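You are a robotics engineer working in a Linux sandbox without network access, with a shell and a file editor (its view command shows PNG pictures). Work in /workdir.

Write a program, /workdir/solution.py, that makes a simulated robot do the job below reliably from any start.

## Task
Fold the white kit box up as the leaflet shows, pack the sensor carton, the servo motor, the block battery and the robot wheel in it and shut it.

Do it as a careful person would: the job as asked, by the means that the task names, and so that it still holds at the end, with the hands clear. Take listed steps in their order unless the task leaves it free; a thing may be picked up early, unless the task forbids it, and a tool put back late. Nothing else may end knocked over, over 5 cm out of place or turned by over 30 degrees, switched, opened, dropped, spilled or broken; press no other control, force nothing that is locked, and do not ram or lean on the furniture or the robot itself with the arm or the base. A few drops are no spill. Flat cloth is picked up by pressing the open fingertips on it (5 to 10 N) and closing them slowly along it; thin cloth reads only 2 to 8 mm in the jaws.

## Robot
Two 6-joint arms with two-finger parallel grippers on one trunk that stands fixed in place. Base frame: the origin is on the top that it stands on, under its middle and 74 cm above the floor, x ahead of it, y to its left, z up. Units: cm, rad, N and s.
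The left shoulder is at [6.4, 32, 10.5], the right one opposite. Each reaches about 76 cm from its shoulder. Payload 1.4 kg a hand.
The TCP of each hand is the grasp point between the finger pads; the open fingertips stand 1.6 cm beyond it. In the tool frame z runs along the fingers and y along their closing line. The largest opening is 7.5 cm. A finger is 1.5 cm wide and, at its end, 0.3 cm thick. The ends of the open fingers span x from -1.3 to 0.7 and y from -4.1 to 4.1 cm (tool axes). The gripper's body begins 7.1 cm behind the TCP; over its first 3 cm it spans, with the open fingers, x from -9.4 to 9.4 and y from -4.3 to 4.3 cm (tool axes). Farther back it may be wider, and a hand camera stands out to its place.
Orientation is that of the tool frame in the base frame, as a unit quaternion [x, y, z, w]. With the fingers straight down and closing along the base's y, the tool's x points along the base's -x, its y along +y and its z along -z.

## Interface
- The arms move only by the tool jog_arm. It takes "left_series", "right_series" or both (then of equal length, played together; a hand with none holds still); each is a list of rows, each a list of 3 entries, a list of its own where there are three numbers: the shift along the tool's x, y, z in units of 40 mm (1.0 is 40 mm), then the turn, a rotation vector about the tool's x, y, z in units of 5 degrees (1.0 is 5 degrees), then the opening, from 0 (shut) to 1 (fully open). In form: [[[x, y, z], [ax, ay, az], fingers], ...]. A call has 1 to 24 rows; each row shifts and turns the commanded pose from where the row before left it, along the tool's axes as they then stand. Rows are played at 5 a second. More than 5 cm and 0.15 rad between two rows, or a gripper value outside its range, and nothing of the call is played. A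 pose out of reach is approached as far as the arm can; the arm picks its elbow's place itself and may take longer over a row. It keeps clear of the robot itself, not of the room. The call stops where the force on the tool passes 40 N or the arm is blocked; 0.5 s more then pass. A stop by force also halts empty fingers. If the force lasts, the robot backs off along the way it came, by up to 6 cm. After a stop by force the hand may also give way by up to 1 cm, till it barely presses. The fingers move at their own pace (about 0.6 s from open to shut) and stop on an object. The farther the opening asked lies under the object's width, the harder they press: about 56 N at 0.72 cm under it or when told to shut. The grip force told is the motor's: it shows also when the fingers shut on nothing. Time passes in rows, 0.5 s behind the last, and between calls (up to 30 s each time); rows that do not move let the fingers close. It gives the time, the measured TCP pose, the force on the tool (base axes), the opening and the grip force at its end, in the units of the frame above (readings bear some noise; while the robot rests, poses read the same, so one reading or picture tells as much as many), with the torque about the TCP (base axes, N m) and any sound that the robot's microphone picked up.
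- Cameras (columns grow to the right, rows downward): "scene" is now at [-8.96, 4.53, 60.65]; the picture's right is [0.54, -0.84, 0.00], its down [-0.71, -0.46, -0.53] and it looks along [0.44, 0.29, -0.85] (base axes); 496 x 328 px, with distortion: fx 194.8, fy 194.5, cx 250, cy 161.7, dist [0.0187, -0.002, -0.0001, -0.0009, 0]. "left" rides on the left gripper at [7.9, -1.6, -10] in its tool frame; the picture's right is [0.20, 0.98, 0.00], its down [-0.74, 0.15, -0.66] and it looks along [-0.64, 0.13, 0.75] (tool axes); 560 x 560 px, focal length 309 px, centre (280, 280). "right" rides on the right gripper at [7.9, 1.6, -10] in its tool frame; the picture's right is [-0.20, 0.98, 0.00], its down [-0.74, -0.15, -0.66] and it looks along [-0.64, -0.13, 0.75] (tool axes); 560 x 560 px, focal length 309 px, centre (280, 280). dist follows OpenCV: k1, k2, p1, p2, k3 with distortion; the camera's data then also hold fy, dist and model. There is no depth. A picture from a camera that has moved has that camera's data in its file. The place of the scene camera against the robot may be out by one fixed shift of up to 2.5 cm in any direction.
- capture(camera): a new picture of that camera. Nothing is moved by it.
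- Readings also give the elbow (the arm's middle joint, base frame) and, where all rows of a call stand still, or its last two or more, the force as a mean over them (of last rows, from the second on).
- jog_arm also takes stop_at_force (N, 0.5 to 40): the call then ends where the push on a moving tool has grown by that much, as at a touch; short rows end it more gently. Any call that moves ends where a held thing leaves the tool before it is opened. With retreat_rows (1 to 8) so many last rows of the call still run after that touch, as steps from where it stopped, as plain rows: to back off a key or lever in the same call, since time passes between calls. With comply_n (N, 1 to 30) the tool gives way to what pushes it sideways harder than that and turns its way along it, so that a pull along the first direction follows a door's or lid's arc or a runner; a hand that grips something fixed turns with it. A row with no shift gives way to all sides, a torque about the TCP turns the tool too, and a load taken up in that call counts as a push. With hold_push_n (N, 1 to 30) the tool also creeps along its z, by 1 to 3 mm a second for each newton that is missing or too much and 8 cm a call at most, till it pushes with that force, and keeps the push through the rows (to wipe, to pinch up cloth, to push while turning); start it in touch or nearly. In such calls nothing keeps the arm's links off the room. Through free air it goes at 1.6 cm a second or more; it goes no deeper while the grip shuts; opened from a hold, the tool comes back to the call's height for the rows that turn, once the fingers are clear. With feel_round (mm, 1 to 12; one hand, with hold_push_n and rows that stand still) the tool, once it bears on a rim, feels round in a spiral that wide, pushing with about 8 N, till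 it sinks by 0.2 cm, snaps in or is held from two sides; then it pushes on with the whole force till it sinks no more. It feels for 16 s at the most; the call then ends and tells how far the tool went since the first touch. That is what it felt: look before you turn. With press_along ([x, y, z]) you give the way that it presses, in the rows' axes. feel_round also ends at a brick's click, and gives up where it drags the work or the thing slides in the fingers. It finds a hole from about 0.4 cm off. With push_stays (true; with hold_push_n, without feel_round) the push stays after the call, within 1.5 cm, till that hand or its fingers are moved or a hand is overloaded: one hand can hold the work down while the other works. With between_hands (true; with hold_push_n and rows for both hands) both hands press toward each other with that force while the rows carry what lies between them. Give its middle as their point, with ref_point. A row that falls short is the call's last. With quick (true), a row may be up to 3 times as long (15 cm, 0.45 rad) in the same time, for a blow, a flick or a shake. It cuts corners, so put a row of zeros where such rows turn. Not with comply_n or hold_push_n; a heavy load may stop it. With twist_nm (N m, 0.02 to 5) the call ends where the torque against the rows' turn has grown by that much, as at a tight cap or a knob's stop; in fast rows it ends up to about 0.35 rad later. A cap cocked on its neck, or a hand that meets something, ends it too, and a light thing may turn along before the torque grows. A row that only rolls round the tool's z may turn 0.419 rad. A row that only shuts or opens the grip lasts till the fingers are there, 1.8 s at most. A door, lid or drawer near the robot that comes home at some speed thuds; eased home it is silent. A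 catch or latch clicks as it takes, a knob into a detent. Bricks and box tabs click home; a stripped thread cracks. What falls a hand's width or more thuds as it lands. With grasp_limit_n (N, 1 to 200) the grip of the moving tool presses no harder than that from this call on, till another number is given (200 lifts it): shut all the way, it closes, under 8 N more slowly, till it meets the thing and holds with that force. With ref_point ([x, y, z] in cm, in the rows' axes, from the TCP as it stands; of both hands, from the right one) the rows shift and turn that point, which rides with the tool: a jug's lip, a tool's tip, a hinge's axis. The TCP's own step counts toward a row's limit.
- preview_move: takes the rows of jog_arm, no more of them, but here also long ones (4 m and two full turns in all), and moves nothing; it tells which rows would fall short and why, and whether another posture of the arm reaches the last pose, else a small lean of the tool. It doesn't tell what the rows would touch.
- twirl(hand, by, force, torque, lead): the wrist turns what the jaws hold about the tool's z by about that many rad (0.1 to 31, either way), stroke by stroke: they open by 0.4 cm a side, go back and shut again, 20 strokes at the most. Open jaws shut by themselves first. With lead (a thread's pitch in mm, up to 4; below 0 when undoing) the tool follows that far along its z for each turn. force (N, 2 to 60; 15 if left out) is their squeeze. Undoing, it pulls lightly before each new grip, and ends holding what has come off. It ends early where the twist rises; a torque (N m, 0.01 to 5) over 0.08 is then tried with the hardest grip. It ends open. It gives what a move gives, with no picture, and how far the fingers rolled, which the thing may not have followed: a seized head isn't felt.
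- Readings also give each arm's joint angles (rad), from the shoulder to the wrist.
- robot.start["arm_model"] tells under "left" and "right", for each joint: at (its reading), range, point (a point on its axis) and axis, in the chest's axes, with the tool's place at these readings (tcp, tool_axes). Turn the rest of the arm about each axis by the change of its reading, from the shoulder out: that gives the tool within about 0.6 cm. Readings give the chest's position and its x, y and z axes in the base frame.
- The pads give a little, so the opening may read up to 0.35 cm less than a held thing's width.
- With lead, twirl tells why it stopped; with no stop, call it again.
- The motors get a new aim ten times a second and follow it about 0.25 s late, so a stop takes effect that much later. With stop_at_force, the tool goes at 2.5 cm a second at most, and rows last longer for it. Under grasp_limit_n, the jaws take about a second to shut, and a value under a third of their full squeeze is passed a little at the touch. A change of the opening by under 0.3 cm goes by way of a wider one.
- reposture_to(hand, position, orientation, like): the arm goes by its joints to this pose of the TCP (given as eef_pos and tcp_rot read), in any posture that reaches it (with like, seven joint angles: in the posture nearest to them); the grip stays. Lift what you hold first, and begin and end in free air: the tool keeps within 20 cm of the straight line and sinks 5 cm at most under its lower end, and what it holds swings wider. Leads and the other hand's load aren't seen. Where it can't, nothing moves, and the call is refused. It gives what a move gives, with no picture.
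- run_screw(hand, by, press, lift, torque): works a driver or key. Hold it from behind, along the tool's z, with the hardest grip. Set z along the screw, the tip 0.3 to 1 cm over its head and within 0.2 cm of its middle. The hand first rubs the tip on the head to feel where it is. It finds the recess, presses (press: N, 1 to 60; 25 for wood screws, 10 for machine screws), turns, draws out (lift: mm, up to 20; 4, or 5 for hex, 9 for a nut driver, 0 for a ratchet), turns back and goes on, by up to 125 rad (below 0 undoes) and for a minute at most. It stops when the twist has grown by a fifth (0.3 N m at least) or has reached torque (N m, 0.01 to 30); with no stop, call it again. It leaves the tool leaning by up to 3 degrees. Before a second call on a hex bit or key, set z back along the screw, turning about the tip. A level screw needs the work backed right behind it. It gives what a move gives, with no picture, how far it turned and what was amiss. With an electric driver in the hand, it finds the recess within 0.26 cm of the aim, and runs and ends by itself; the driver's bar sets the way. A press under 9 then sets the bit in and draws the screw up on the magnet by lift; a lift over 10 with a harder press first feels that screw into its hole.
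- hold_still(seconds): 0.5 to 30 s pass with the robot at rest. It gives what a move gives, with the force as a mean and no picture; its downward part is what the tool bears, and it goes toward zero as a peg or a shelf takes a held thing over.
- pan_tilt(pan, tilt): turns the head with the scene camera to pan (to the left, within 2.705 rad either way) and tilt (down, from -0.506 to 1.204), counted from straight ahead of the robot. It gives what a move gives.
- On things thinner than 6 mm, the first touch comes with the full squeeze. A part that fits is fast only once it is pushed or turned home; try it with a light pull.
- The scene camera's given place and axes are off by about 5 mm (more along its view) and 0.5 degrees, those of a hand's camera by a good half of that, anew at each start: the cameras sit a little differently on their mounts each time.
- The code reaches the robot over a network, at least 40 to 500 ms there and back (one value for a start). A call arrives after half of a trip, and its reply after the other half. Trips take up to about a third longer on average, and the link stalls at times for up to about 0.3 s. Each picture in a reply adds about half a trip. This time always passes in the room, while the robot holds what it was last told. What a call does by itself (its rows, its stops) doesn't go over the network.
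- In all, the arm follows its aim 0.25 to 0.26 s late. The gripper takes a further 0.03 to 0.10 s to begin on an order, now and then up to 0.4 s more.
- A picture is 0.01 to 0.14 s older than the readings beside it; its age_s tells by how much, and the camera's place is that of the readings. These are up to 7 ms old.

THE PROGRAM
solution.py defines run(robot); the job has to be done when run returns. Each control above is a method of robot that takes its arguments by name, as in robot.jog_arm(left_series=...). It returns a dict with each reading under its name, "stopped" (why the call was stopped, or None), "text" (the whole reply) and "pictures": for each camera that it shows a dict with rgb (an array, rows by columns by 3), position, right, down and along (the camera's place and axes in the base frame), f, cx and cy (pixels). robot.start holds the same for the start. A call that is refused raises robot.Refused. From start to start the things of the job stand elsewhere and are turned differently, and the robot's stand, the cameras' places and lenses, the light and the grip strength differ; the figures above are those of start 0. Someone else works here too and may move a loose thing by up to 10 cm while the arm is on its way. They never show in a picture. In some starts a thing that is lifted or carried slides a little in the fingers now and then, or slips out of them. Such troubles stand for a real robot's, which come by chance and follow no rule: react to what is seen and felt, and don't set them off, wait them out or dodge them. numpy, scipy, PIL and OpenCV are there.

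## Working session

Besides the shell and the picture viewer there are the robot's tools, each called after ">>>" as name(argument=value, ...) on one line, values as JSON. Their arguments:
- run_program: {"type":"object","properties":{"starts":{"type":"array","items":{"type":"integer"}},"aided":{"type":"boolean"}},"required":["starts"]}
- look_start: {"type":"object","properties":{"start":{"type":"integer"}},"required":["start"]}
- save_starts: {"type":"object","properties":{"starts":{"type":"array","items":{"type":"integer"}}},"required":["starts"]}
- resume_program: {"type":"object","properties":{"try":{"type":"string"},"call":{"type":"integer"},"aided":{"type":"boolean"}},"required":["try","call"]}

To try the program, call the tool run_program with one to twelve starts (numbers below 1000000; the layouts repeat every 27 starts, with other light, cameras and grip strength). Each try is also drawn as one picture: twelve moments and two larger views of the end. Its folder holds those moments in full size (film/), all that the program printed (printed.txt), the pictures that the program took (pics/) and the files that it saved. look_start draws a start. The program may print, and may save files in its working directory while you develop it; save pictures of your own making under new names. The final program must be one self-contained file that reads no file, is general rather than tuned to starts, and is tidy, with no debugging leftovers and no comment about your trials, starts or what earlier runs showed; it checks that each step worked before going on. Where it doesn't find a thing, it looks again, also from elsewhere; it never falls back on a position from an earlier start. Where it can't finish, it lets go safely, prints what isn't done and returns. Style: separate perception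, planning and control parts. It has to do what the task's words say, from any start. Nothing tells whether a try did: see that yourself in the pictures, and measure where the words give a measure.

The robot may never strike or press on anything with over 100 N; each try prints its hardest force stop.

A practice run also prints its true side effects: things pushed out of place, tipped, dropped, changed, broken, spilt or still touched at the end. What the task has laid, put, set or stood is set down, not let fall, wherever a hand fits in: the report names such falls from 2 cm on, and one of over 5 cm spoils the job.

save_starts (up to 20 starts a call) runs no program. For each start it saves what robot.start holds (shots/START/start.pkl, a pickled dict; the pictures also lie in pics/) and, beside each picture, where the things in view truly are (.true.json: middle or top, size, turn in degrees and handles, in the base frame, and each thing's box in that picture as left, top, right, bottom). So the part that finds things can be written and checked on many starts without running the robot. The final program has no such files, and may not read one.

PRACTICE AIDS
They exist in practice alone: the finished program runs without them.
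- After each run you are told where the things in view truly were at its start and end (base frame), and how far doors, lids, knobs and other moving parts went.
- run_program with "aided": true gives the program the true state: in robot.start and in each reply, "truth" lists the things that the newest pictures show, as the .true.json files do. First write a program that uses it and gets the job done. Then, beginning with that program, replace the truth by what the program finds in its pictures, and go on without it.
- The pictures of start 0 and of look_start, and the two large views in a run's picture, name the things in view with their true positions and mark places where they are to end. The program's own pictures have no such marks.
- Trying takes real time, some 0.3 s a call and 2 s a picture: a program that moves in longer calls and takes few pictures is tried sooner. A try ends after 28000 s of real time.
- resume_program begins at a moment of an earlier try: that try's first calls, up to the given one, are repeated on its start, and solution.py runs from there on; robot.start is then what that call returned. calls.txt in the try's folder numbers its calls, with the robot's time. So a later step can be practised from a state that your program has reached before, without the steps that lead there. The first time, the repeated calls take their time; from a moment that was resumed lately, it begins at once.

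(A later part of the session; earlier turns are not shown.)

```bash
cd /workdir; wc -l src/*.py dev/*.py exp/c2.py exp/roll.py exp/t.py; cat src/c_shapes.py
```

```text
   204 src/a_geometry.py
   354 src/b_track.py
   186 src/c_plan.py
   377 src/c_shapes.py
   187 src/c_zplanner.py
   114 src/d_control.py
   234 src/e_job.py
   124 dev/ctl.py
   117 dev/harness.py
    59 dev/kin.py
    52 exp/c2.py
    39 exp/roll.py
     6 exp/t.py
  2053 total


# ------------------------------------------------------------------------------------------------------
# The hands' paths for each fold, in the box frame. A path is a list of legs, each a list of stops: the
# first leg leads from a hover to just short of the card, the last one away from it.
# ------------------------------------------------------------------------------------------------------

CREASE = 1.7  # N cm that each cm of a crease resists with, once it is bent by ELASTIC degrees
ELASTIC = 14


def level(degrees):
    return np.array([np.cos(np.radians(degrees)), np.sin(np.radians(degrees)), 0])


def hanging(blades, lean=(0, 0, 0)):
    """Tool axes with the fingers down and their blades toward `blades`; the wrist then leans by `lean` degrees."""
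    return from_rotvec(np.radians(skew(Z) @ lean)) @ frame(-Z, skew(Z) @ blades)


def leans(along, across, out):
    """Leans of the wrist along the direction `out` and across it."""
    return [a * out + b * np.cross(Z, out) for a in along for b in across]


def flank(axes, direction, opening, finger):
    """The line along a finger, or along both shut fingers, that leads in this direction.

    Gives its end at the tip, in the tool frame, and its slope toward the tip, in the box frame.
    """
    points = []
    for z, back, thick in FINGER_SECTIONS[:2]:
        half = np.array([(FINGER_FRONT - back) / 2, thick / (1 + abs(finger)), 0])
        rim = half * (direction @ axes)
        middle = np.array([FINGER_FRONT - half[0], finger * (opening + thick) / 2, z])
        points.append(middle + half * rim / np.hypot(np.linalg.norm(rim), 0.1 * half[0]))
    slope = points[0] - points[1]
    return points[0], axes @ slope / slope[2]


def push_on(name, angles, rim, inward, bite, axes, force=0.0, gap=0.0, opening=0.0, finger=0):
    """A finger on the outside of a panel, `bite` past the place `rim` on its edge (as the blank lies flat)."""
    R, t = placement(name, angles)
    outside = -R[:, 2]
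    point, slope = flank(axes, -outside, opening, finger)
    off_face = max(slope @ outside, 0)
    away = unit(outside - slope * off_face / (slope @ slope))
    depth = slope if off_face > 0 else R @ inward + R @ np.cross(inward, Z) * (slope @ R @ np.cross(inward, Z))
    place = R @ [*rim, 0] + t + bite * depth + gap * away
    place[2] = max(place[2], 0.15)
    return Stop(place, axes, opening, point, -force * away)


def tip_on(name, angles, spot, axes, force=0.0, gap=0.0, opening=0.0, finger=0):
    """A fingertip on the outside of a panel, at this spot (as the blank lies flat)."""
    R, t = placement(name, angles)
    return Stop(R @ [*spot, -gap] + t, axes, opening, flank(axes, R[:, 2], opening, finger)[0], force * R[:, 2])


def pinch_on(name, angles, spot, axes, opening=0.0):
    """The fingertips on both faces of a panel, at this spot (as the blank lies flat)."""
    R, t = placement(name, angles)
    return Stop(R @ [*spot, CARD / 2] + t, axes, opening)


def from_above(stop, height):
    return stop.but(place=stop.place * [1, 1, 0] + max(height, stop.place[2] + 1.5) * Z, force=np.zeros(3))


HOLD_SPOTS = {'bottom': ((-4, 0, 4), (-5, 0, 5)), 'front wall': ((9,), (-4, 0, 4)), 'back wall': ((-9,), (-4, 0, 4)),
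              'lid': ((-13.5, -17.5, -21), (-4.5, 0, 4.5))}


@functools.cache
def hold_options(name):
    """Where a hand can press the box down by this panel: places, tool axes, points of the tool, and costs.

    A flat panel is pressed with the fingertips, the top of a standing wall with the sloping backs of the fingers.
    """
    if name in WALLS:
        out, point = name[1] * Y, np.array([-1.2, 0, 0.95])
        spots = [(u, name[1] * HALF_WIDTH, WALL + CARD / 2) for u in (1.5, 3, 4.2)]
        axes = [turn(Y, np.radians(sway)) @ hanging(turn(Z, np.radians(yaw)) @ out, lean * turn(Z, np.radians(yaw)) @ out)
                for lean in (32, 43) for sway in (-20, 0, 20) for yaw in (-40, -20, 0, 20, 40)]
        costs = [1.5 * abs(a[2, 1]) + 0.8 * abs(a[0, 2]) + abs(a[2, 2] + 0.73) for a in axes]
    elif name == 'wall top':
        spots, point = [(HALF_LENGTH - 0.55, v, WALL + 0.5) for v in (-6.5, -5, -3.5, 3.5, 5, 6.5)], np.array([-1.2, 0, 0.95])
        ways = [(level(yaw + half), sway) for half in (0, 180) for yaw in (-60, -45, -25, 0, 25, 45, 60) for sway in (-25, 0, 25)]
        axes = [turn(way, np.radians(sway)) @ hanging(way, (45 if way[0] < 0 else 39) * way) for way, sway in ways]
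        costs = [abs(sway) / 60 + 1 - abs(way[0]) for way, sway in ways]
    else:
        spots, point = list(itertools.product(*HOLD_SPOTS[name], [CARD])), fingertip(0, 0)
        tilts = [0 * X] + [size * level(way) for size in (15, 30, 42) for way in range(0, 360, 30)]
        axes = [hanging(level(yaw), lean) for lean in tilts for yaw in range(0, 360, 45)]
        costs = [0.8 * (1 + a[2, 2]) for a in axes]
    return np.repeat(spots, len(axes), 0), np.tile(axes, (len(spots), 1, 1)), np.tile(point, (len(spots) * len(axes), 1)), np.tile(costs, len(spots))


def way_into(hold):
    """The stops from a hover to a hold."""
    light = hold.but(force=np.zeros(3))
    if hold.place[2] > 1:
        return [light.shifted(1.5 * Z + 4 * np.sign(hold.place[1]) * Y), light.shifted(Z), light, hold]
    return [from_above(light, 6), light.shifted(0.7 * Z), light, hold]


class Task:
    """One piece of folding: the options for the working hand, each with a cost, and the path of each."""

    hold_on, hold_force, options, backed, least_worth, touching = (), 14, (), (), -0.6, BLADE_BALLS

    def __init__(self, angles):
        self.angles = self.still = dict(angles)
        self.states, self.near, self.facing = [self.angles], np.zeros(3), np.zeros(3)

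    def legs(self, *option):
        raise NotImplementedError

    def paths(self):
        return [(cost, option, [stop for leg in self.legs(*option) for stop in leg[:-1:3] + leg[-1:]]) for cost, option in self.options]


# Panels with a free edge: a place on the crease, the way out from it, and how far the edge lies.
LEAVES = {'inner wall': ((11.7, 0), X, 4.7), 'flap': ((-23.63, 0), -X, 3.85)}
LEAVES.update({('side', s): ((0, 8.15 * s), s * Y, 4.69) for s in (1, -1)})
LEAVES.update({('wing', s): ((-18.9, 7.72 * s), s * Y, 3.82) for s in (1, -1)})


class EdgeLift(Task):
    """One finger pins the card short of a crease while the other lifts the edge beyond it by friction.

    The squeeze that lifts is bounded by the friction of the pinning finger, which therefore presses hard.
    """

    PRESS, PUSH, SPAN = 25, 5, 6.9
    touching, least_worth = 0, 0

    def __init__(self, angles, name):
        super().__init__(angles)
        crease, self.out, self.length = LEAVES[name]
        self.hinges = ('wall top', name) if name == 'inner wall' else (name,)
        self.start, self.end = sum(angles[hinge] for hinge in self.hinges), 32 + 11 * len(self.hinges)
        self.inset = self.SPAN - self.length
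        self.anchor = self.near = np.array([*crease, CARD]) - self.inset * self.out
        self.backed, self.still = [self.anchor + self.SPAN * self.out], {**angles, **{hinge: 0 for hinge in self.hinges}}
        free = 3.5 if name in WALLS or name == 'flap' else 1.6
        self.options = [(abs(sway) / 12 + abs(along) / 30, (finger, sway, along))
                        for finger in (1, -1) for sway in (0, -5, 5, -10, 10) for along in (0, -free, free)]

    def edge(self, angle):
        a = np.radians(angle)
        return np.array([self.inset + self.length * np.cos(a), self.length * np.sin(a)]) + CARD / 2 * np.array([np.sin(a), -1 - np.cos(a)])

    def legs(self, finger, sway, along):
        def stop(tilt, opening, press=0.0, share=0.0, shut=False):
            axes = turn(self.out, np.radians(sway)) @ frame(self.out * np.sin(tilt) - Z * np.cos(tilt), self.out * finger)
            between_tips = finger * opening * share * Y
            return Stop(self.anchor + along * np.cross(Z, self.out) + axes @ between_tips, axes, spans[-1] - 1.2 if shut else min(opening, FULL_OPENING),
                        fingertip(-finger, opening) + between_tips, -press * Z - self.PUSH * shut * self.out)

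        flat = np.arctan2(-CARD, self.edge(self.start)[0])
        bite = self.edge(self.start) @ [-np.sin(flat), np.cos(flat)]
        edges = [self.edge(angle) for angle in np.arange(self.start, self.end + 1, 3)]
        tilts = [np.arctan2(e[1], e[0]) - np.arcsin(bite / np.linalg.norm(e)) for e in edges]
        spans = [e @ [np.cos(tilt), np.sin(tilt)] for e, tilt in zip(edges, tilts)]
        ready, seated, free = stop(flat, FULL_OPENING), flat - 0.012, stop(tilts[-1], FULL_OPENING)
        pinned, gripping = stop(seated, FULL_OPENING, self.PRESS, 0.15), stop(seated, spans[0], self.PRESS, 0.15, True)
        braced = [pinned.but(force=pinned.force - push * self.out) for push in np.arange(1, self.PUSH + 0.1, 0.8)]
        return [[ready.shifted(6 * Z), ready.shifted(0.6 * Z)], through([ready.shifted(0.6 * Z), ready, pinned]) + braced, [gripping],
                [stop(tilt, span, self.PRESS, 0, True) for tilt, span in zip(tilts[1:], spans[1:])],
                [stop(tilts[-1], spans[-1] + more, press) for more, press in ((0.3, 20), (0.7, 15), (1.1, 9), (1.1, 4))] +
                [free.shifted(0.3 * Z), free.shifted(4 * Z)]]


class Overbend(Task):
    """Takes a panel that is off the table far past upright, so that it springs back to about upright."""

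    def __init__(self, angles, name, end, hold_on):
        super().__init__(angles)
        self.name, self.end, self.hold_on = name, end, hold_on
        crease, self.out, self.length = LEAVES[name]
        self.width = np.ptp(PANELS[name].outline @ np.cross(self.out, Z)[:2])
        self.near, self.rim = np.array([*crease, 0]), crease + self.length * self.out[:2]
        self.states = [{**angles, name: angle} for angle in np.linspace(angles[name], end, 5)]
        self.options = [(abs(out - 25) / 40 + abs(across) / 80 + (blades % 180 > 0) / 10, (blades, out, across))
                        for blades in range(0, 181, 45) for out in (5, 15, 28) for across in (-30, -15, 0, 15, 30)]

    def legs(self, blades, out, across):
        beside = np.cross(self.out, Z)
        axes = hanging(turn(Z, np.radians(blades)) @ beside, out * self.out + across * beside)

        def at(angle, **how):
            return push_on(self.name, {**self.angles, self.name: angle}, self.rim, -self.out, 1.2, axes, **how)

        start, torque = self.angles[self.name], CREASE * self.width
        arc = [at(a, force=torque * min(1, 0.3 + (a - start) / ELASTIC) / np.interp(a, (15, 70, 100), (0.6 * self.length, self.length, self.length - 0.9)))
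               for a in np.linspace(start, self.end, int((self.end - start) / 8) + 2)]
        back = [at(a, force=torque * share / self.length) for a, share in np.linspace((self.end, 0.7), (85, 0), 6)[1:]]
        ready, clear = at(start, gap=1.8), at(70, gap=0.8)
        return [[from_above(ready, 7), ready], [at(start, gap=0.8)] + arc, back + [clear, from_above(clear, 7)]]


class EarFold(Task):
    """A fingertip sweeps an ear round. It pushes low and leans off the card, so that the side hardly tilts."""

    def __init__(self, angles, name, end=162):
        super().__init__(angles)
        self.name, self.end, self.mirror = name, end, np.array([1 if name[0] == 'front ear' else -1, name[1], 0])
        self.states = [{**angles, name: angle} for angle in np.linspace(angles[name], end, 6)]
        self.hold_on, self.near = ('bottom', 'back wall' if self.mirror[0] > 0 else 'front wall'), 3 * self.mirror
        self.facing = self.mirror * X
        self.options = [(np.linalg.norm(lean) / 50 + abs(blades) / 200, (blades, lean))
                        for blades in (0, 15, -15) for lean in leans((-10, 5, 20), (-15, 0, 15), X)]

    def legs(self, blades, lean):
        def at(angle, **how):
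            angles, toward, leaning = {**self.angles, self.name: angle}, level(blades) * self.mirror, lean * self.mirror
            outside = -placement(self.name, angles)[0][:, 2]
            overhang = np.degrees(np.arctan(flank(hanging(toward, leaning), -outside, 0, 0)[1] @ outside))
            leaning = leaning + max(0, overhang + np.interp(angle, (50, 90, 140), (6, -6, 2))) * unit(outside * [1, 1, 0])
            return tip_on(self.name, angles, (10.8, 8.85) * self.mirror[:2], hanging(toward, leaning), **how)

        start, rest = self.angles[self.name], max(self.end / 2, self.angles[self.name])
        arc = [at(a, force=a / 60) for a in np.linspace(start, self.end, int((self.end - start) / 9) + 2)]
        ready, clear = at(start, gap=1.3), at(rest - 10, gap=0.6)
        return [[from_above(ready, 7), ready], arc, [at(a) for a in np.linspace(self.end - 10, rest, 7)] + [clear, from_above(clear, 7)]]


class FrontRoll(Task):
    """Rolls front wall, wall top and inner wall up over the ears, and squeezes them into a double wall.

    Once the front wall stands, one finger pushes the inner wall over and down while the other comes to back the front wall.
    """

    hold_on, hold_force = ('bottom',), 22
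    options = [(abs(v) / 8 + abs(across) / 60 + abs(out - 25) / 30, (blades, v, out, across))
               for blades in (1, -1) for v in (-2, 0, 2) for out in (20, 28) for across in (-40, -30, -15, 0, 15, 30, 40)]
    # The leading fingertip's u and z, the share of the lean that is left, the opening, and the push along u and z.
    OVER_AND_DOWN = ((5.6, 7.5, 1, 4.4, -4, -1.5), (4.8, 7.0, 1, 4.2, -3.5, -4), (4.2, 6.3, 1, 3.6, -3, -5.5), (3.8, 5.3, 1, 3.5, -2, -7),
                     (3.7, 4.2, 0.9, 3.8, -1.5, -8), (4.0, 3.1, 0.5, 3.2, -0.5, -7), (4.7, 2.2, 0.1, 2.2, 0, -3))

    def __init__(self, angles):
        super().__init__(angles)
        self.states, self.near = [self.raised(wall) for wall in np.linspace(angles['front wall'], 90, 5)], np.array([-4, 0, 0])

    def raised(self, wall):
        give = min((wall - self.angles['front wall']) / 2, 8)
        return {**self.angles, 'front wall': wall, **{name: self.angles[name] + give for name in FRONT_PARTS[1:]}}

    def legs(self, blades, v, out, across):
        def axes(share):
            return hanging(blades * Y, share * out * X + across * Y)

        def at(wall, **how):
            return push_on('inner wall', self.raised(wall), (16.4, v), -X, np.interp(wall, (10, 50), (1.3, 2)), axes(1),
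                           opening=np.interp(wall, (20, 60), (0, 4.4)), finger=finger, **how)

        finger, start = -int(np.sign(axes(1)[0, 1])), self.angles['front wall']
        up = [at(wall, force=np.interp(wall - start, (0, 8, 70), (1.5, 4, 3))) for wall in np.linspace(start, 84, int(abs(84 - start) / 5) + 2)]
        over = [Stop((u, v, z), axes(share), opening, fingertip(finger, opening), (along, 0, down))
                for u, z, share, opening, along, down in self.OVER_AND_DOWN if u < max(up[-1].place[0], 4.75)]
        ready = at(start, gap=2.2)
        return [[from_above(ready, 7), ready], [at(start, gap=1.1)] + up + through(up[-1:] + over, 0.6),
                [FrontLatch.pinch(blades, v, across)] * 3]


class FrontLatch(Task):
    """One hand keeps the double wall together while the other presses its top down, till the tabs catch."""

    hold_on, hold_force = ('wall top',), 26

    def __init__(self, angles, blades, v, across):
        super().__init__({**angles, **dict.fromkeys(FRONT_PARTS, 90)})
        self.still, self.near = {}, HALF_LENGTH * X
        self.options = [(abs(lean - across) / 80, (blades, v, lean)) for lean in (-40, -30, -15, 0, 15, 30, 40)]

    @staticmethod
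    def pinch(blades, v, across):
        return Stop([HALF_LENGTH - 0.36, v, 2.2], hanging(blades * Y, across * Y), 0.0)

    def legs(self, *option):
        return [[self.pinch(*option)]]


class LidLift(Task):
    """Takes a standing wing between the fingers and lifts the lid by it, so far that it stays off the table.

    Where the hand turns less than the lid does, the wing pivots between the pads.
    """

    hold_on, hold_force = ('bottom',), 22
    options = [((first - last) / 70, (s, first, last)) for s in (1, -1) for first in (-40, -25, -10, 5) for last in {first, -40, -55} if last <= first]

    def __init__(self, angles):
        super().__init__(angles)
        self.near = np.array([-3, 0, 0])
        self.states = [{**angles, 'back wall': wall, 'lid': lid} for wall, lid in np.linspace((angles['back wall'], angles['lid']), (48, 7), 11)]

    def legs(self, s, first, last):
        stops, bend = [], {('wing', s): np.clip(self.angles['wing', s], 90, 105)}
        for angles, lean in zip(self.states, np.radians(np.linspace(first, last, len(self.states)))):
            wing = placement(('wing', s), {**angles, **bend})[0]
            axes = frame(wing @ [-np.sin(lean), -s * np.cos(lean), 0], -s * wing[:, 2])
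            lift = placement('lid', angles)[0][:, 2] * min(len(stops), 2.5)
            stops.append(pinch_on(('wing', s), {**angles, **bend}, (-18.5, 9.2 * s), axes).but(force=lift))
        ready, rest = stops[0].but(opening=3.0), stops[4].but(force=np.zeros(3))
        free = rest.but(opening=3.0)
        return [[from_above(ready, 7), ready], stops[:1] * 2, stops, stops[-2:4:-1] + [rest, free, free, free.backed(5)]]


class LidSwing(Task):
    """A finger behind the lid brings the back wall upright and swings the lid on, till both have turned by `end`.

    It pushes upward as much as it can: a level push would bend the lid's crease before that of the back wall.
    """

    HELD_TILL = 138
    hold_on, hold_force = WALLS, 20
    options = [(abs(v) / 10 + abs(across) / 60 + abs(out - 42) / 50 + (blades % 180 > 0) / 5, (blades, v, out, across))
               for blades in range(0, 181, 45) for v in (-4, 0, 4) for out in (30, 42) for across in (-35, -18, 0, 18, 35)]

    def __init__(self, angles, end=106):
        super().__init__(angles)
        self.start, self.end, self.near = angles['back wall'] + angles['lid'], end, np.array([-2, 0, 0])
        self.states = [self.swung(total) for total in np.linspace(self.start, min(end, self.HELD_TILL), 8)]

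    def swung(self, total):
        wall = min(total - self.angles['lid'] - min((total - self.start) / 2, 8), 90)
        return {**self.angles, 'back wall': wall, 'lid': total - wall}

    def at(self, total, option, **how):
        blades, v, out, across = option
        axes = hanging(turn(Z, np.radians(blades)) @ Y, -np.interp(total, (70, 130), (out, 20)) * X + across * Y)
        return push_on('lid', self.swung(total), (-23.63, v), X, np.interp(total, (20, 85, 110, 180), (2.2, 5, 5, 2.5)), axes, **how)

    def arc(self, start, end, option, **how):
        return [self.at(total, option, **how) for total in np.linspace(start, end, int(abs(end - start) / 4) + 2)]

    def approach(self, option):
        ready = self.at(self.start, option, gap=1.3)
        return [from_above(ready.backed(4), 7), ready.backed(4), ready]

    def legs(self, *option):
        clear = self.at(45, option, gap=1.5)
        return [self.approach(option), self.arc(self.start, self.end, option, force=2),
                self.arc(self.end, 45, option)[1::2] + [clear, clear.backed(5)]]


class LidShut(LidSwing):
    def __init__(self, angles):
        super().__init__(angles, 180)

    def legs(self, *option):
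        shut = self.at(180, option, force=8)
        return [self.approach(option), self.arc(self.start, self.HELD_TILL, option, force=2),
                self.arc(self.HELD_TILL, 178, option, force=2)[1:], [self.at(180, option, force=5), shut, shut],
                [self.at(180, option), from_above(shut, 9)]]


class Slide(Task):
    """Takes a wall between the fingers and slides the box through these poses, given in its own present frame."""

    def __init__(self, angles, poses, walls=(*WALLS, 'front wall')):
        super().__init__(angles)
        self.poses, self.still = poses, {}
        walls = [name for name in walls if angles[name] > 60]
        self.options = [(abs(lean) / 40 + 0.2 * (name != 'front wall'), (name, blades, lean))
                        for name in walls for blades in (1, -1) for lean in (-30, -15, 0, 15, 30)]

    def legs(self, name, blades, lean):
        along, middle = (Y, (HALF_LENGTH - 0.35) * X) if name == 'front wall' else (X, name[1] * (HALF_WIDTH + 0.1) * Y)
        grip = Stop(middle + 2.4 * Z - blades * along, hanging(blades * along, lean * along), 0.0)
        way = [grip.seen_from(np.array([u, v, 0.2]), turn(Z, yaw)) for u, v, yaw in self.poses]
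        ready, down = grip.but(opening=4.0), way[-1].shifted(-0.2 * Z)
        free = down.but(opening=3.5)
        return [[from_above(ready, 7), ready], [grip, grip], through([grip] + way, 1.5, 0.08) + [down], [free, free, from_above(free, 7)]]
```

```bash
cd /workdir; cat src/e_job.py; cat exp/c2.py exp/roll.py exp/t.py
```

```text
# ======================================================================================================
# The job
# ======================================================================================================

class Failed(Exception):
    pass


PARKED = np.array([-0.1, -0.1, 1.6, 1.2, 1.57, 0])


class Job:
    def __init__(self, robot):
        self.robot, self.estimate = robot, Estimate()
        self.arms, self.room = Arms(robot, self.estimate), Room(self.estimate)
        self.planner = Planner(self.estimate, self.room)
        self.holding = {}

    @property
    def angles(self):
        return self.estimate.angles

    def note(self, tag, hand=None):
        pass

    # --- looking ---

    def balls(self, hand):
        return arm_balls(hand, self.arms.joints(hand), self.arms.width(hand))

    def look(self, hand):
        view, q = View(self.robot.capture(camera=hand)['pictures'][hand]), self.arms.joints(hand)
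        self.estimate.correct(view, hand, q)
        hide_own_hand(view, *self.arms.pose(hand), self.arms.width(hand))
        view.hide_balls(*self.balls(OTHER[hand]))
        self.view = view
        return self.estimate.fit_box(view, hand, q)

    def survey(self, hand, hinges=()):
        """Looks at the box from where these hinges, and its place, show best."""
        q = self.planner.viewpoint(hand, hinges, self.arms.goal[hand], self.balls(OTHER[hand]))
        if q is not None:
            self.go_to(hand, q, 0.0)
        return self.look(hand)

    # --- moving ---

    def on_box(self, stops):
        return [stop.seen_from(self.estimate.origin, self.estimate.heading) for stop in stops]

    def here(self, hand):
        p, R = self.estimate.true_pose(hand, self.arms.goal[hand])
        heading = self.estimate.heading
        return Stop((p - self.estimate.origin) @ heading, heading.T @ R, self.arms.opening[hand], np.zeros(3))

    def follow(self, hand, stops, grip_limit=None):
        self.arms.follow({hand: self.on_box(stops)}, grip_limit)

    def glide(self, hand, stops, step=1.5):
        self.follow(hand, through([self.here(hand)] + stops, step))

    def go_to(self, hand, q, opening):
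        self.let_go(hand)
        for _ in range(2):
            way = self.room.route(hand, self.arms.goal[hand], q, max(opening, self.arms.width(hand)), self.balls(OTHER[hand]))
            if way is not None:
                return self.arms.travel(hand, way, opening)
            if OTHER[hand] in self.holding or q is PARKED:
                break
            self.park(OTHER[hand])
        raise Blocked(f'no free way for the {hand} arm')

    def fly(self, hand, stop):
        stop, = self.on_box([stop])
        self.go_to(hand, self.estimate.joints_for(hand, stop.tcp, stop.axes), stop.opening)

    def park(self, hand):
        if np.abs(PARKED - self.arms.goal[hand]).max() > 0.01:
            self.go_to(hand, PARKED, self.arms.opening[hand])

    def hold(self, hand, stop):
        now = self.holding.get(hand)
        if now is None or not np.allclose(now.tcp, stop.tcp) or not np.allclose(now.axes, stop.axes):
            self.let_go(OTHER[hand])
            self.park(OTHER[hand])
            self.fly(hand, way_into(stop)[0])
            self.glide(hand, way_into(stop)[1:])
        elif not np.allclose(now.force, stop.force):
            self.follow(hand, between(now, stop))
        self.holding[hand] = stop

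    def let_go(self, hand):
        stop = self.holding.pop(hand, None)
        if stop is not None:
            self.follow(hand, through(way_into(stop)[::-1], 2))

    def begin(self, task):
        """Picks a hand and an option for a task, sets the other hand, and brings the first one to the card."""
        worth, choice = self.planner.choose(task)
        if choice is None:
            raise Failed('the hands do not reach it')
        hand, option, hold = choice
        self.choice = worth, hand, option
        if hold is None:
            self.let_go(hand)
            self.park(OTHER[hand])
        else:
            self.hold(OTHER[hand], hold)
        approach, *legs = task.legs(*option)
        self.fly(hand, approach[0])
        self.look(hand)
        self.glide(hand, approach)
        self.arms.settle(hand)
        self.note('ready', hand)
        return hand, legs

    def end(self, hand, leave, expected):
        self.follow(hand, leave, 200)
        self.estimate.box_may_have_moved(0.3, 0.01)
        for name, (angle, spread) in expected.items():
            self.estimate.expect(name, angle, spread)
        self.survey(hand, expected)
        self.note('left', hand)

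    def slide(self, way):
        """Slides the box along a way, or along as much of it as one grip allows."""
        for count in np.unique(np.linspace(len(way), 1, 7).astype(int))[::-1]:
            task = Slide(self.angles, way[:count])
            if self.planner.choose(task)[0] > -0.3:
                break
        hand, (grip, carry, leave) = self.begin(task)
        self.follow(hand, grip, 40)
        self.note('gripped', hand)
        self.follow(hand, carry)
        self.follow(hand, leave, 200)
        self.estimate.x[36:] += self.estimate.heading @ task.poses[-1]
        self.estimate.box_may_have_moved(0.6, 0.04)
        self.estimate.expect(self.choice[2][0], 88, 4)
        self.survey(hand)
        self.note('slid', hand)

    def square(self, name):
        hand, (grip, _, leave) = self.begin(Slide(self.angles, np.zeros((1, 3)), [name]))
        self.follow(hand, grip * 3, 40)
        self.note('gripped', hand)
        self.end(hand, leave, {name: (89, 4)})

    def make_room(self, tasks):
        """Slides the box to where the first of these tasks, and as many as can be of the next ones, can be done."""
        if self.planner.worth_at(self.estimate.x[36:], tasks[:1]):
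            return
        moves, best = Moves(self.estimate, self.room), (0, None)
        for tried, node in enumerate(itertools.islice(moves.promising(tasks), 60)):
            worths = self.planner.worth_at(moves.poses[node], tasks)
            merit = len(worths) + min(worths, default=0) / 2
            best = max(best, (merit, node), key=lambda pair: pair[0])
            if best[0] > len(tasks) + 0.25 - tried / 15 and best[1] is not None:
                break
        goal = best[1]
        self.note('goal %s %.1f %d' % (goal and moves.poses[goal] * [1, 1, 57.3], best[0], tried))
        if goal is None:
            raise Failed('there is no place on the table where the hands reach it')
        for _ in range(6):
            self.slide(moves.way_to(goal))
            moves = Moves(self.estimate, self.room)
            if moves.apart(moves.now, moves.poses[goal]) < 1.5:
                return

    # --- folding ---

    def lift_edge(self, name):
        task = EdgeLift(self.angles, name)
        hand, (down, touch, lift, leave) = self.begin(task)
        self.follow(hand, down)
        self.follow(hand, touch, 20)
        self.note('touch', hand)
        self.follow(hand, lift)
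        self.note('lifted', hand)
        self.end(hand, leave, {hinge: (13 / len(task.hinges), 8) for hinge in task.hinges})

    def overbend(self, name, end, hold_on, seconds):
        hand, (arc, leave) = self.begin(Overbend(self.angles, name, end, hold_on))
        self.follow(hand, arc)
        self.note('bent', hand)
        if seconds:
            self.arms.wait(seconds)
            self.note('held', hand)
        self.end(hand, leave, {name: (0.58 * end, 12)})

    def fold_ear(self, name, end=162):
        hand, (arc, leave) = self.begin(EarFold(self.angles, name, end))
        self.follow(hand, arc)
        self.note('bent', hand)
        self.end(hand, leave, {name: (0.52 * end, 12), ('side', name[1]): (self.angles['side', name[1]], 6)})

    def roll_front(self):
        hand, (arc, shut, press, leave) = self.begin(FrontRoll(self.angles))
        self.follow(hand, arc)
        self.note('bent', hand)
        self.follow(hand, shut, 40)
        self.note('shut', hand)
        self.follow(hand, press[:4])
        self.note('pressed', hand)
        self.follow(hand, press[4:])
        self.end(hand, leave, {name: (90, 3) for name in ('front wall', 'wall top', 'inner wall')})

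    def lift_lid(self):
        hand, (grip, lift, leave) = self.begin(LidLift(self.angles))
        self.follow(hand, grip, 15)
        self.follow(hand, lift)
        self.note('bent', hand)
        self.end(hand, leave, {'back wall': (17, 8), 'lid': (1, 5)})

    def raise_back(self):
        hand, (arc, leave) = self.begin(LidSwing(self.angles))
        self.follow(hand, arc)
        self.note('bent', hand)
        self.arms.wait(5)
        self.end(hand, leave, {'back wall': (45, 10), 'lid': (3, 8)})

    def shut_lid(self):
        hand, (arc, lower, press, leave) = self.begin(LidShut(self.angles))
        self.follow(hand, arc)
        self.note('bent', hand)
        self.let_go(OTHER[hand])
        self.park(OTHER[hand])
        self.note('alone', hand)
        self.follow(hand, lower)
        self.note('lowered', hand)
        self.follow(hand, press)
        self.note('pressed', hand)
        self.end(hand, leave, {'back wall': (90, 3), 'lid': (88, 8)})
SIM=dict(box=(25.6,-11.7,101),angles={'right side':70,'left side':84})
def mk(A,step):
    k,n=step
    if k=='lift': return EdgeLift(A,n),{n:15}
    if k=='over': return Overbend(A,n,142 if n in WALLS else 172,('bottom',) if n in WALLS else ('lid',)),{n:86 if n in WALLS else 100}
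    if k=='ear': return EarFold(A,n),{n:90}
    if k=='sq': return Slide(A,np.zeros((1,3)),[n]),{n:90}
    if k=='roll': return FrontRoll(A),{h:90 for h in FRONT_PARTS}
    if k=='lidlift': return LidLift(A),{'back wall':17}
    if k=='swing': return LidSwing(A),{'back wall':45}
    if k=='shut': return LidShut(A),{}
def once(d,k,n):
    if k=='lift': d.lift_edge(n)
    if k=='over': d.STEP=0 if n in WALLS else 7; d.overbend(n,142 if n in WALLS else 172,('bottom',) if n in WALLS else ('lid',),16 if n in WALLS else 12)
    if k=='ear': d.fold_ear(n)
    if k=='sq' and d.angles[n]<83: d.square(n)
    if k=='roll': d.STEP=5; d.roll_front()
    if k=='lidlift': d.lift_lid()
    if k=='swing': d.STEP=8; d.raise_back()
    if k=='shut': d.STEP=6; d.shut_lid()
def good(d,k,n):
    A=d.angles
    return {'lift':lambda:A[n]+(A['wall top'] if n=='inner wall' else 0)>10,'over':lambda:A[n]>70,'ear':lambda:A[n]>70,'sq':lambda:A[n]>80,'roll':lambda:A['inner wall']>80,'lidlift':lambda:A['back wall']>10,'swing':lambda:A['back wall']>35,'shut':lambda:A['lid']>80}[k]()
def do(d,step):
    k,n=step; print('==',k,SHORT.get(n,''))
    for i in range(4):
        try: once(d,k,n)
        except Blocked as e:
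            print('BLOCKED',str(e)[:70]); hand=d.choice[1]; h=d.here(hand); h=h.but(opening=max(h.opening,2) if k!='lift' else 7.5); d.follow(hand,[h,h,h.shifted(2*Z),h.shifted(5*Z)],200)
            d.holding={o:s.but(force=0*Z) for o,s in d.holding.items()}; d.let_go(OTHER[hand]); d.E.box_may_have_moved(.5,.03); d.look(hand); d.note('rec',hand)
        d.STEP=0
        if good(d,k,n): break
    else: d.mark('fail'); raise Failed(str(step))
    d.mark(k+SHORT.get(n,''))
def group(d,steps):
    steps=list(steps)
    while steps:
        A=dict(d.angles); T=[]
        for s in steps[:4]: t,e=mk(A,s); T.append(t); A={**A,**e}
        d.make_room(T); do(d,steps.pop(0))
def drag(d):
    class T(Task):
        options=[(0,(y,)) for y in range(0,360,45)]
        def legs(s,y):
            a=Stop([-2,0,CARD],hanging(level(y)),7.0); p=a.but(force=-10*Z); b=p.seen_from(np.array([3,4,0.]),turn(Z,.3))
            return [[from_above(a,7),a.shifted(.7*Z)],through([a.shifted(.7*Z),a,p]),through([p,b],.7,.05),through([b,b.but(force=0*Z),from_above(b,7)])]
    hand,(dn,mv,up)=d.begin(T(d.angles)); d.follow(hand,dn); d.note('down',hand); d.follow(hand,mv); d.note('moved',hand); d.follow(hand,up); d.note('up',hand)
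    if not d.sim:
        b=d.things()['white kit box']; d.E.place_box([*b['centre'][:2],np.radians(b['yaw']-90)],.3,.02)
    d.look(hand)
GROUPS=[[('lift',('side',1)),('over',('side',1)),('lift',('side',-1)),('over',('side',-1))],[('lift','inner wall')],[('ear',('front ear',-1)),('ear',('front ear',1))],[('ear',('back ear',-1)),('ear',('back ear',1))],[('sq',('side',1)),('sq',('side',-1)),('roll',None)],
 [('lift',('wing',1)),('over',('wing',1))],[('lift',('wing',-1)),('over',('wing',-1))],[('lift','flap'),('over','flap')],[('lidlift',None),('swing',None),('shut',None)]]
def latched(d): A=d.true_angles(); return A['wall top']>78 and abs(A['inner wall']-90)<12
def roll_front(d):
    hand,(arc,shut)=d.begin(FrontRoll(d.angles)); blades,v,out,across=d.choice[2]; o=OTHER[hand]; d.arms.sounds=[]
    d.follow(hand,arc); d.note('bent',hand); d.STEP=0; g=shut[0]
    d.follow(hand,shut,200); d.note('shut',hand); d.follow(hand,shut); d.note('shut',hand); d.mark('pinched')
    if d.arms.width(hand)>.7 and not d.arms.sounds:
        d.let_go(o); d.park(o)
        T=FrontLatch(d.angles,blades,v,across); w,ch=d.planner.choose(T,[hand]); print('latch',round(w,1),ch and (ch[1],ch[2].place,ch[2].axes[:,2]))
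        if ch:
            g=T.pinch(*ch[1])
            if ch[1][2]!=across: d.follow(hand,[shut[0].but(opening=2.)]*2); d.glide(hand,[g.but(opening=2.)],.7)
            d.follow(hand,[g]*3,200); d.note('p56',hand); d.holding[hand]=g
            st=ch[2]; way=way_into(st); d.fly(o,way[0]); d.glide(o,way[1:2]); d.arms.settle(o); d.follow(o,way[2:3]); d.note('top',o); last=way[2]
            try:
                for f in (12,22,28,33,38,44):
                    n=st.but(force=-f*Z-.2*f*X); d.follow(o,between(last,n)); last=n; d.note('F%d'%f,o); print('   read',d.arms.reading[o+'_ft_force'])
                    if f>20:
                        for lim in (9,200):
                            if d.arms.sounds: break
                            d.follow(hand,[g]*3 if lim>50 else [g.but(opening=d.arms.width(hand)+.4)]*3,200); d.note('p%d'%lim,hand)
                    if f==28 and not d.arms.sounds:
                        r=g.but(axes=turn(Y,-.2)@g.axes); d.follow(hand,through([g,r],1,.04)); d.note('rock',hand); d.follow(hand,[r.but(opening=1.4)]*2+[g.but(opening=1.4)]*2); d.note('back',hand)
                    if d.arms.sounds or np.linalg.norm(d.arms.reading[o+'_ft_force'])>33.5: break
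                if not d.arms.sounds:
                    d.follow(hand,[g.but(opening=1.25)]*3); d.arms.wait(5); d.note('creep',hand); d.arms.wait(15); d.note('creep',hand)
                    for s in (1,-1): d.follow(hand,through([g.but(opening=1.25),g.but(force=s*5*X,opening=1.25),g.but(opening=1.25)],.3)); d.note('wiggle',hand)
                if not d.arms.sounds:
                    n=last.but(force=last.force*1.5); d.follow(o,through([last,n],.1)); d.note('hard',o)
            except Blocked as e: print('BLOCKED',str(e)[:90]); d.note('blk',o); last=last.but(force=0*Z)
            d.follow(hand,[g]*3,200); d.note('again',hand); d.holding.pop(hand); d.holding[o]=last; d.let_go(o); d.note('off',o); d.park(o)
    free=g.but(opening=3. if d.arms.sounds else 7.5)
    d.end(hand,[free,free,free,from_above(free,9)],{n:(90,3) for n in FRONT_PARTS})
    if not latched(d): d.mark('fail'); raise Failed('not latched')
Dev.roll_front=roll_front
def lift_edge(d,name):
    EdgeLift.PRESS,EdgeLift.PUSH=[(22,5),(25,5),(25,7),(28,4),(22,7)][d.rng.integers(5)]; print('  press',EdgeLift.PRESS,EdgeLift.PUSH)
    try: Job.lift_edge(d,name)
    finally: EdgeLift.PRESS,EdgeLift.PUSH=25,5
Dev.lift_edge=lift_edge; Dev.rng=np.random.default_rng()
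def main(d):
    import os; print(os.getcwd(), os.cpu_count())
    for h in HANDS: d.park(h)
    for h in HANDS: d.calibrate(h,5); d.park(h)
    d.mark('cal')
    for g in GROUPS: group(d,g)
```

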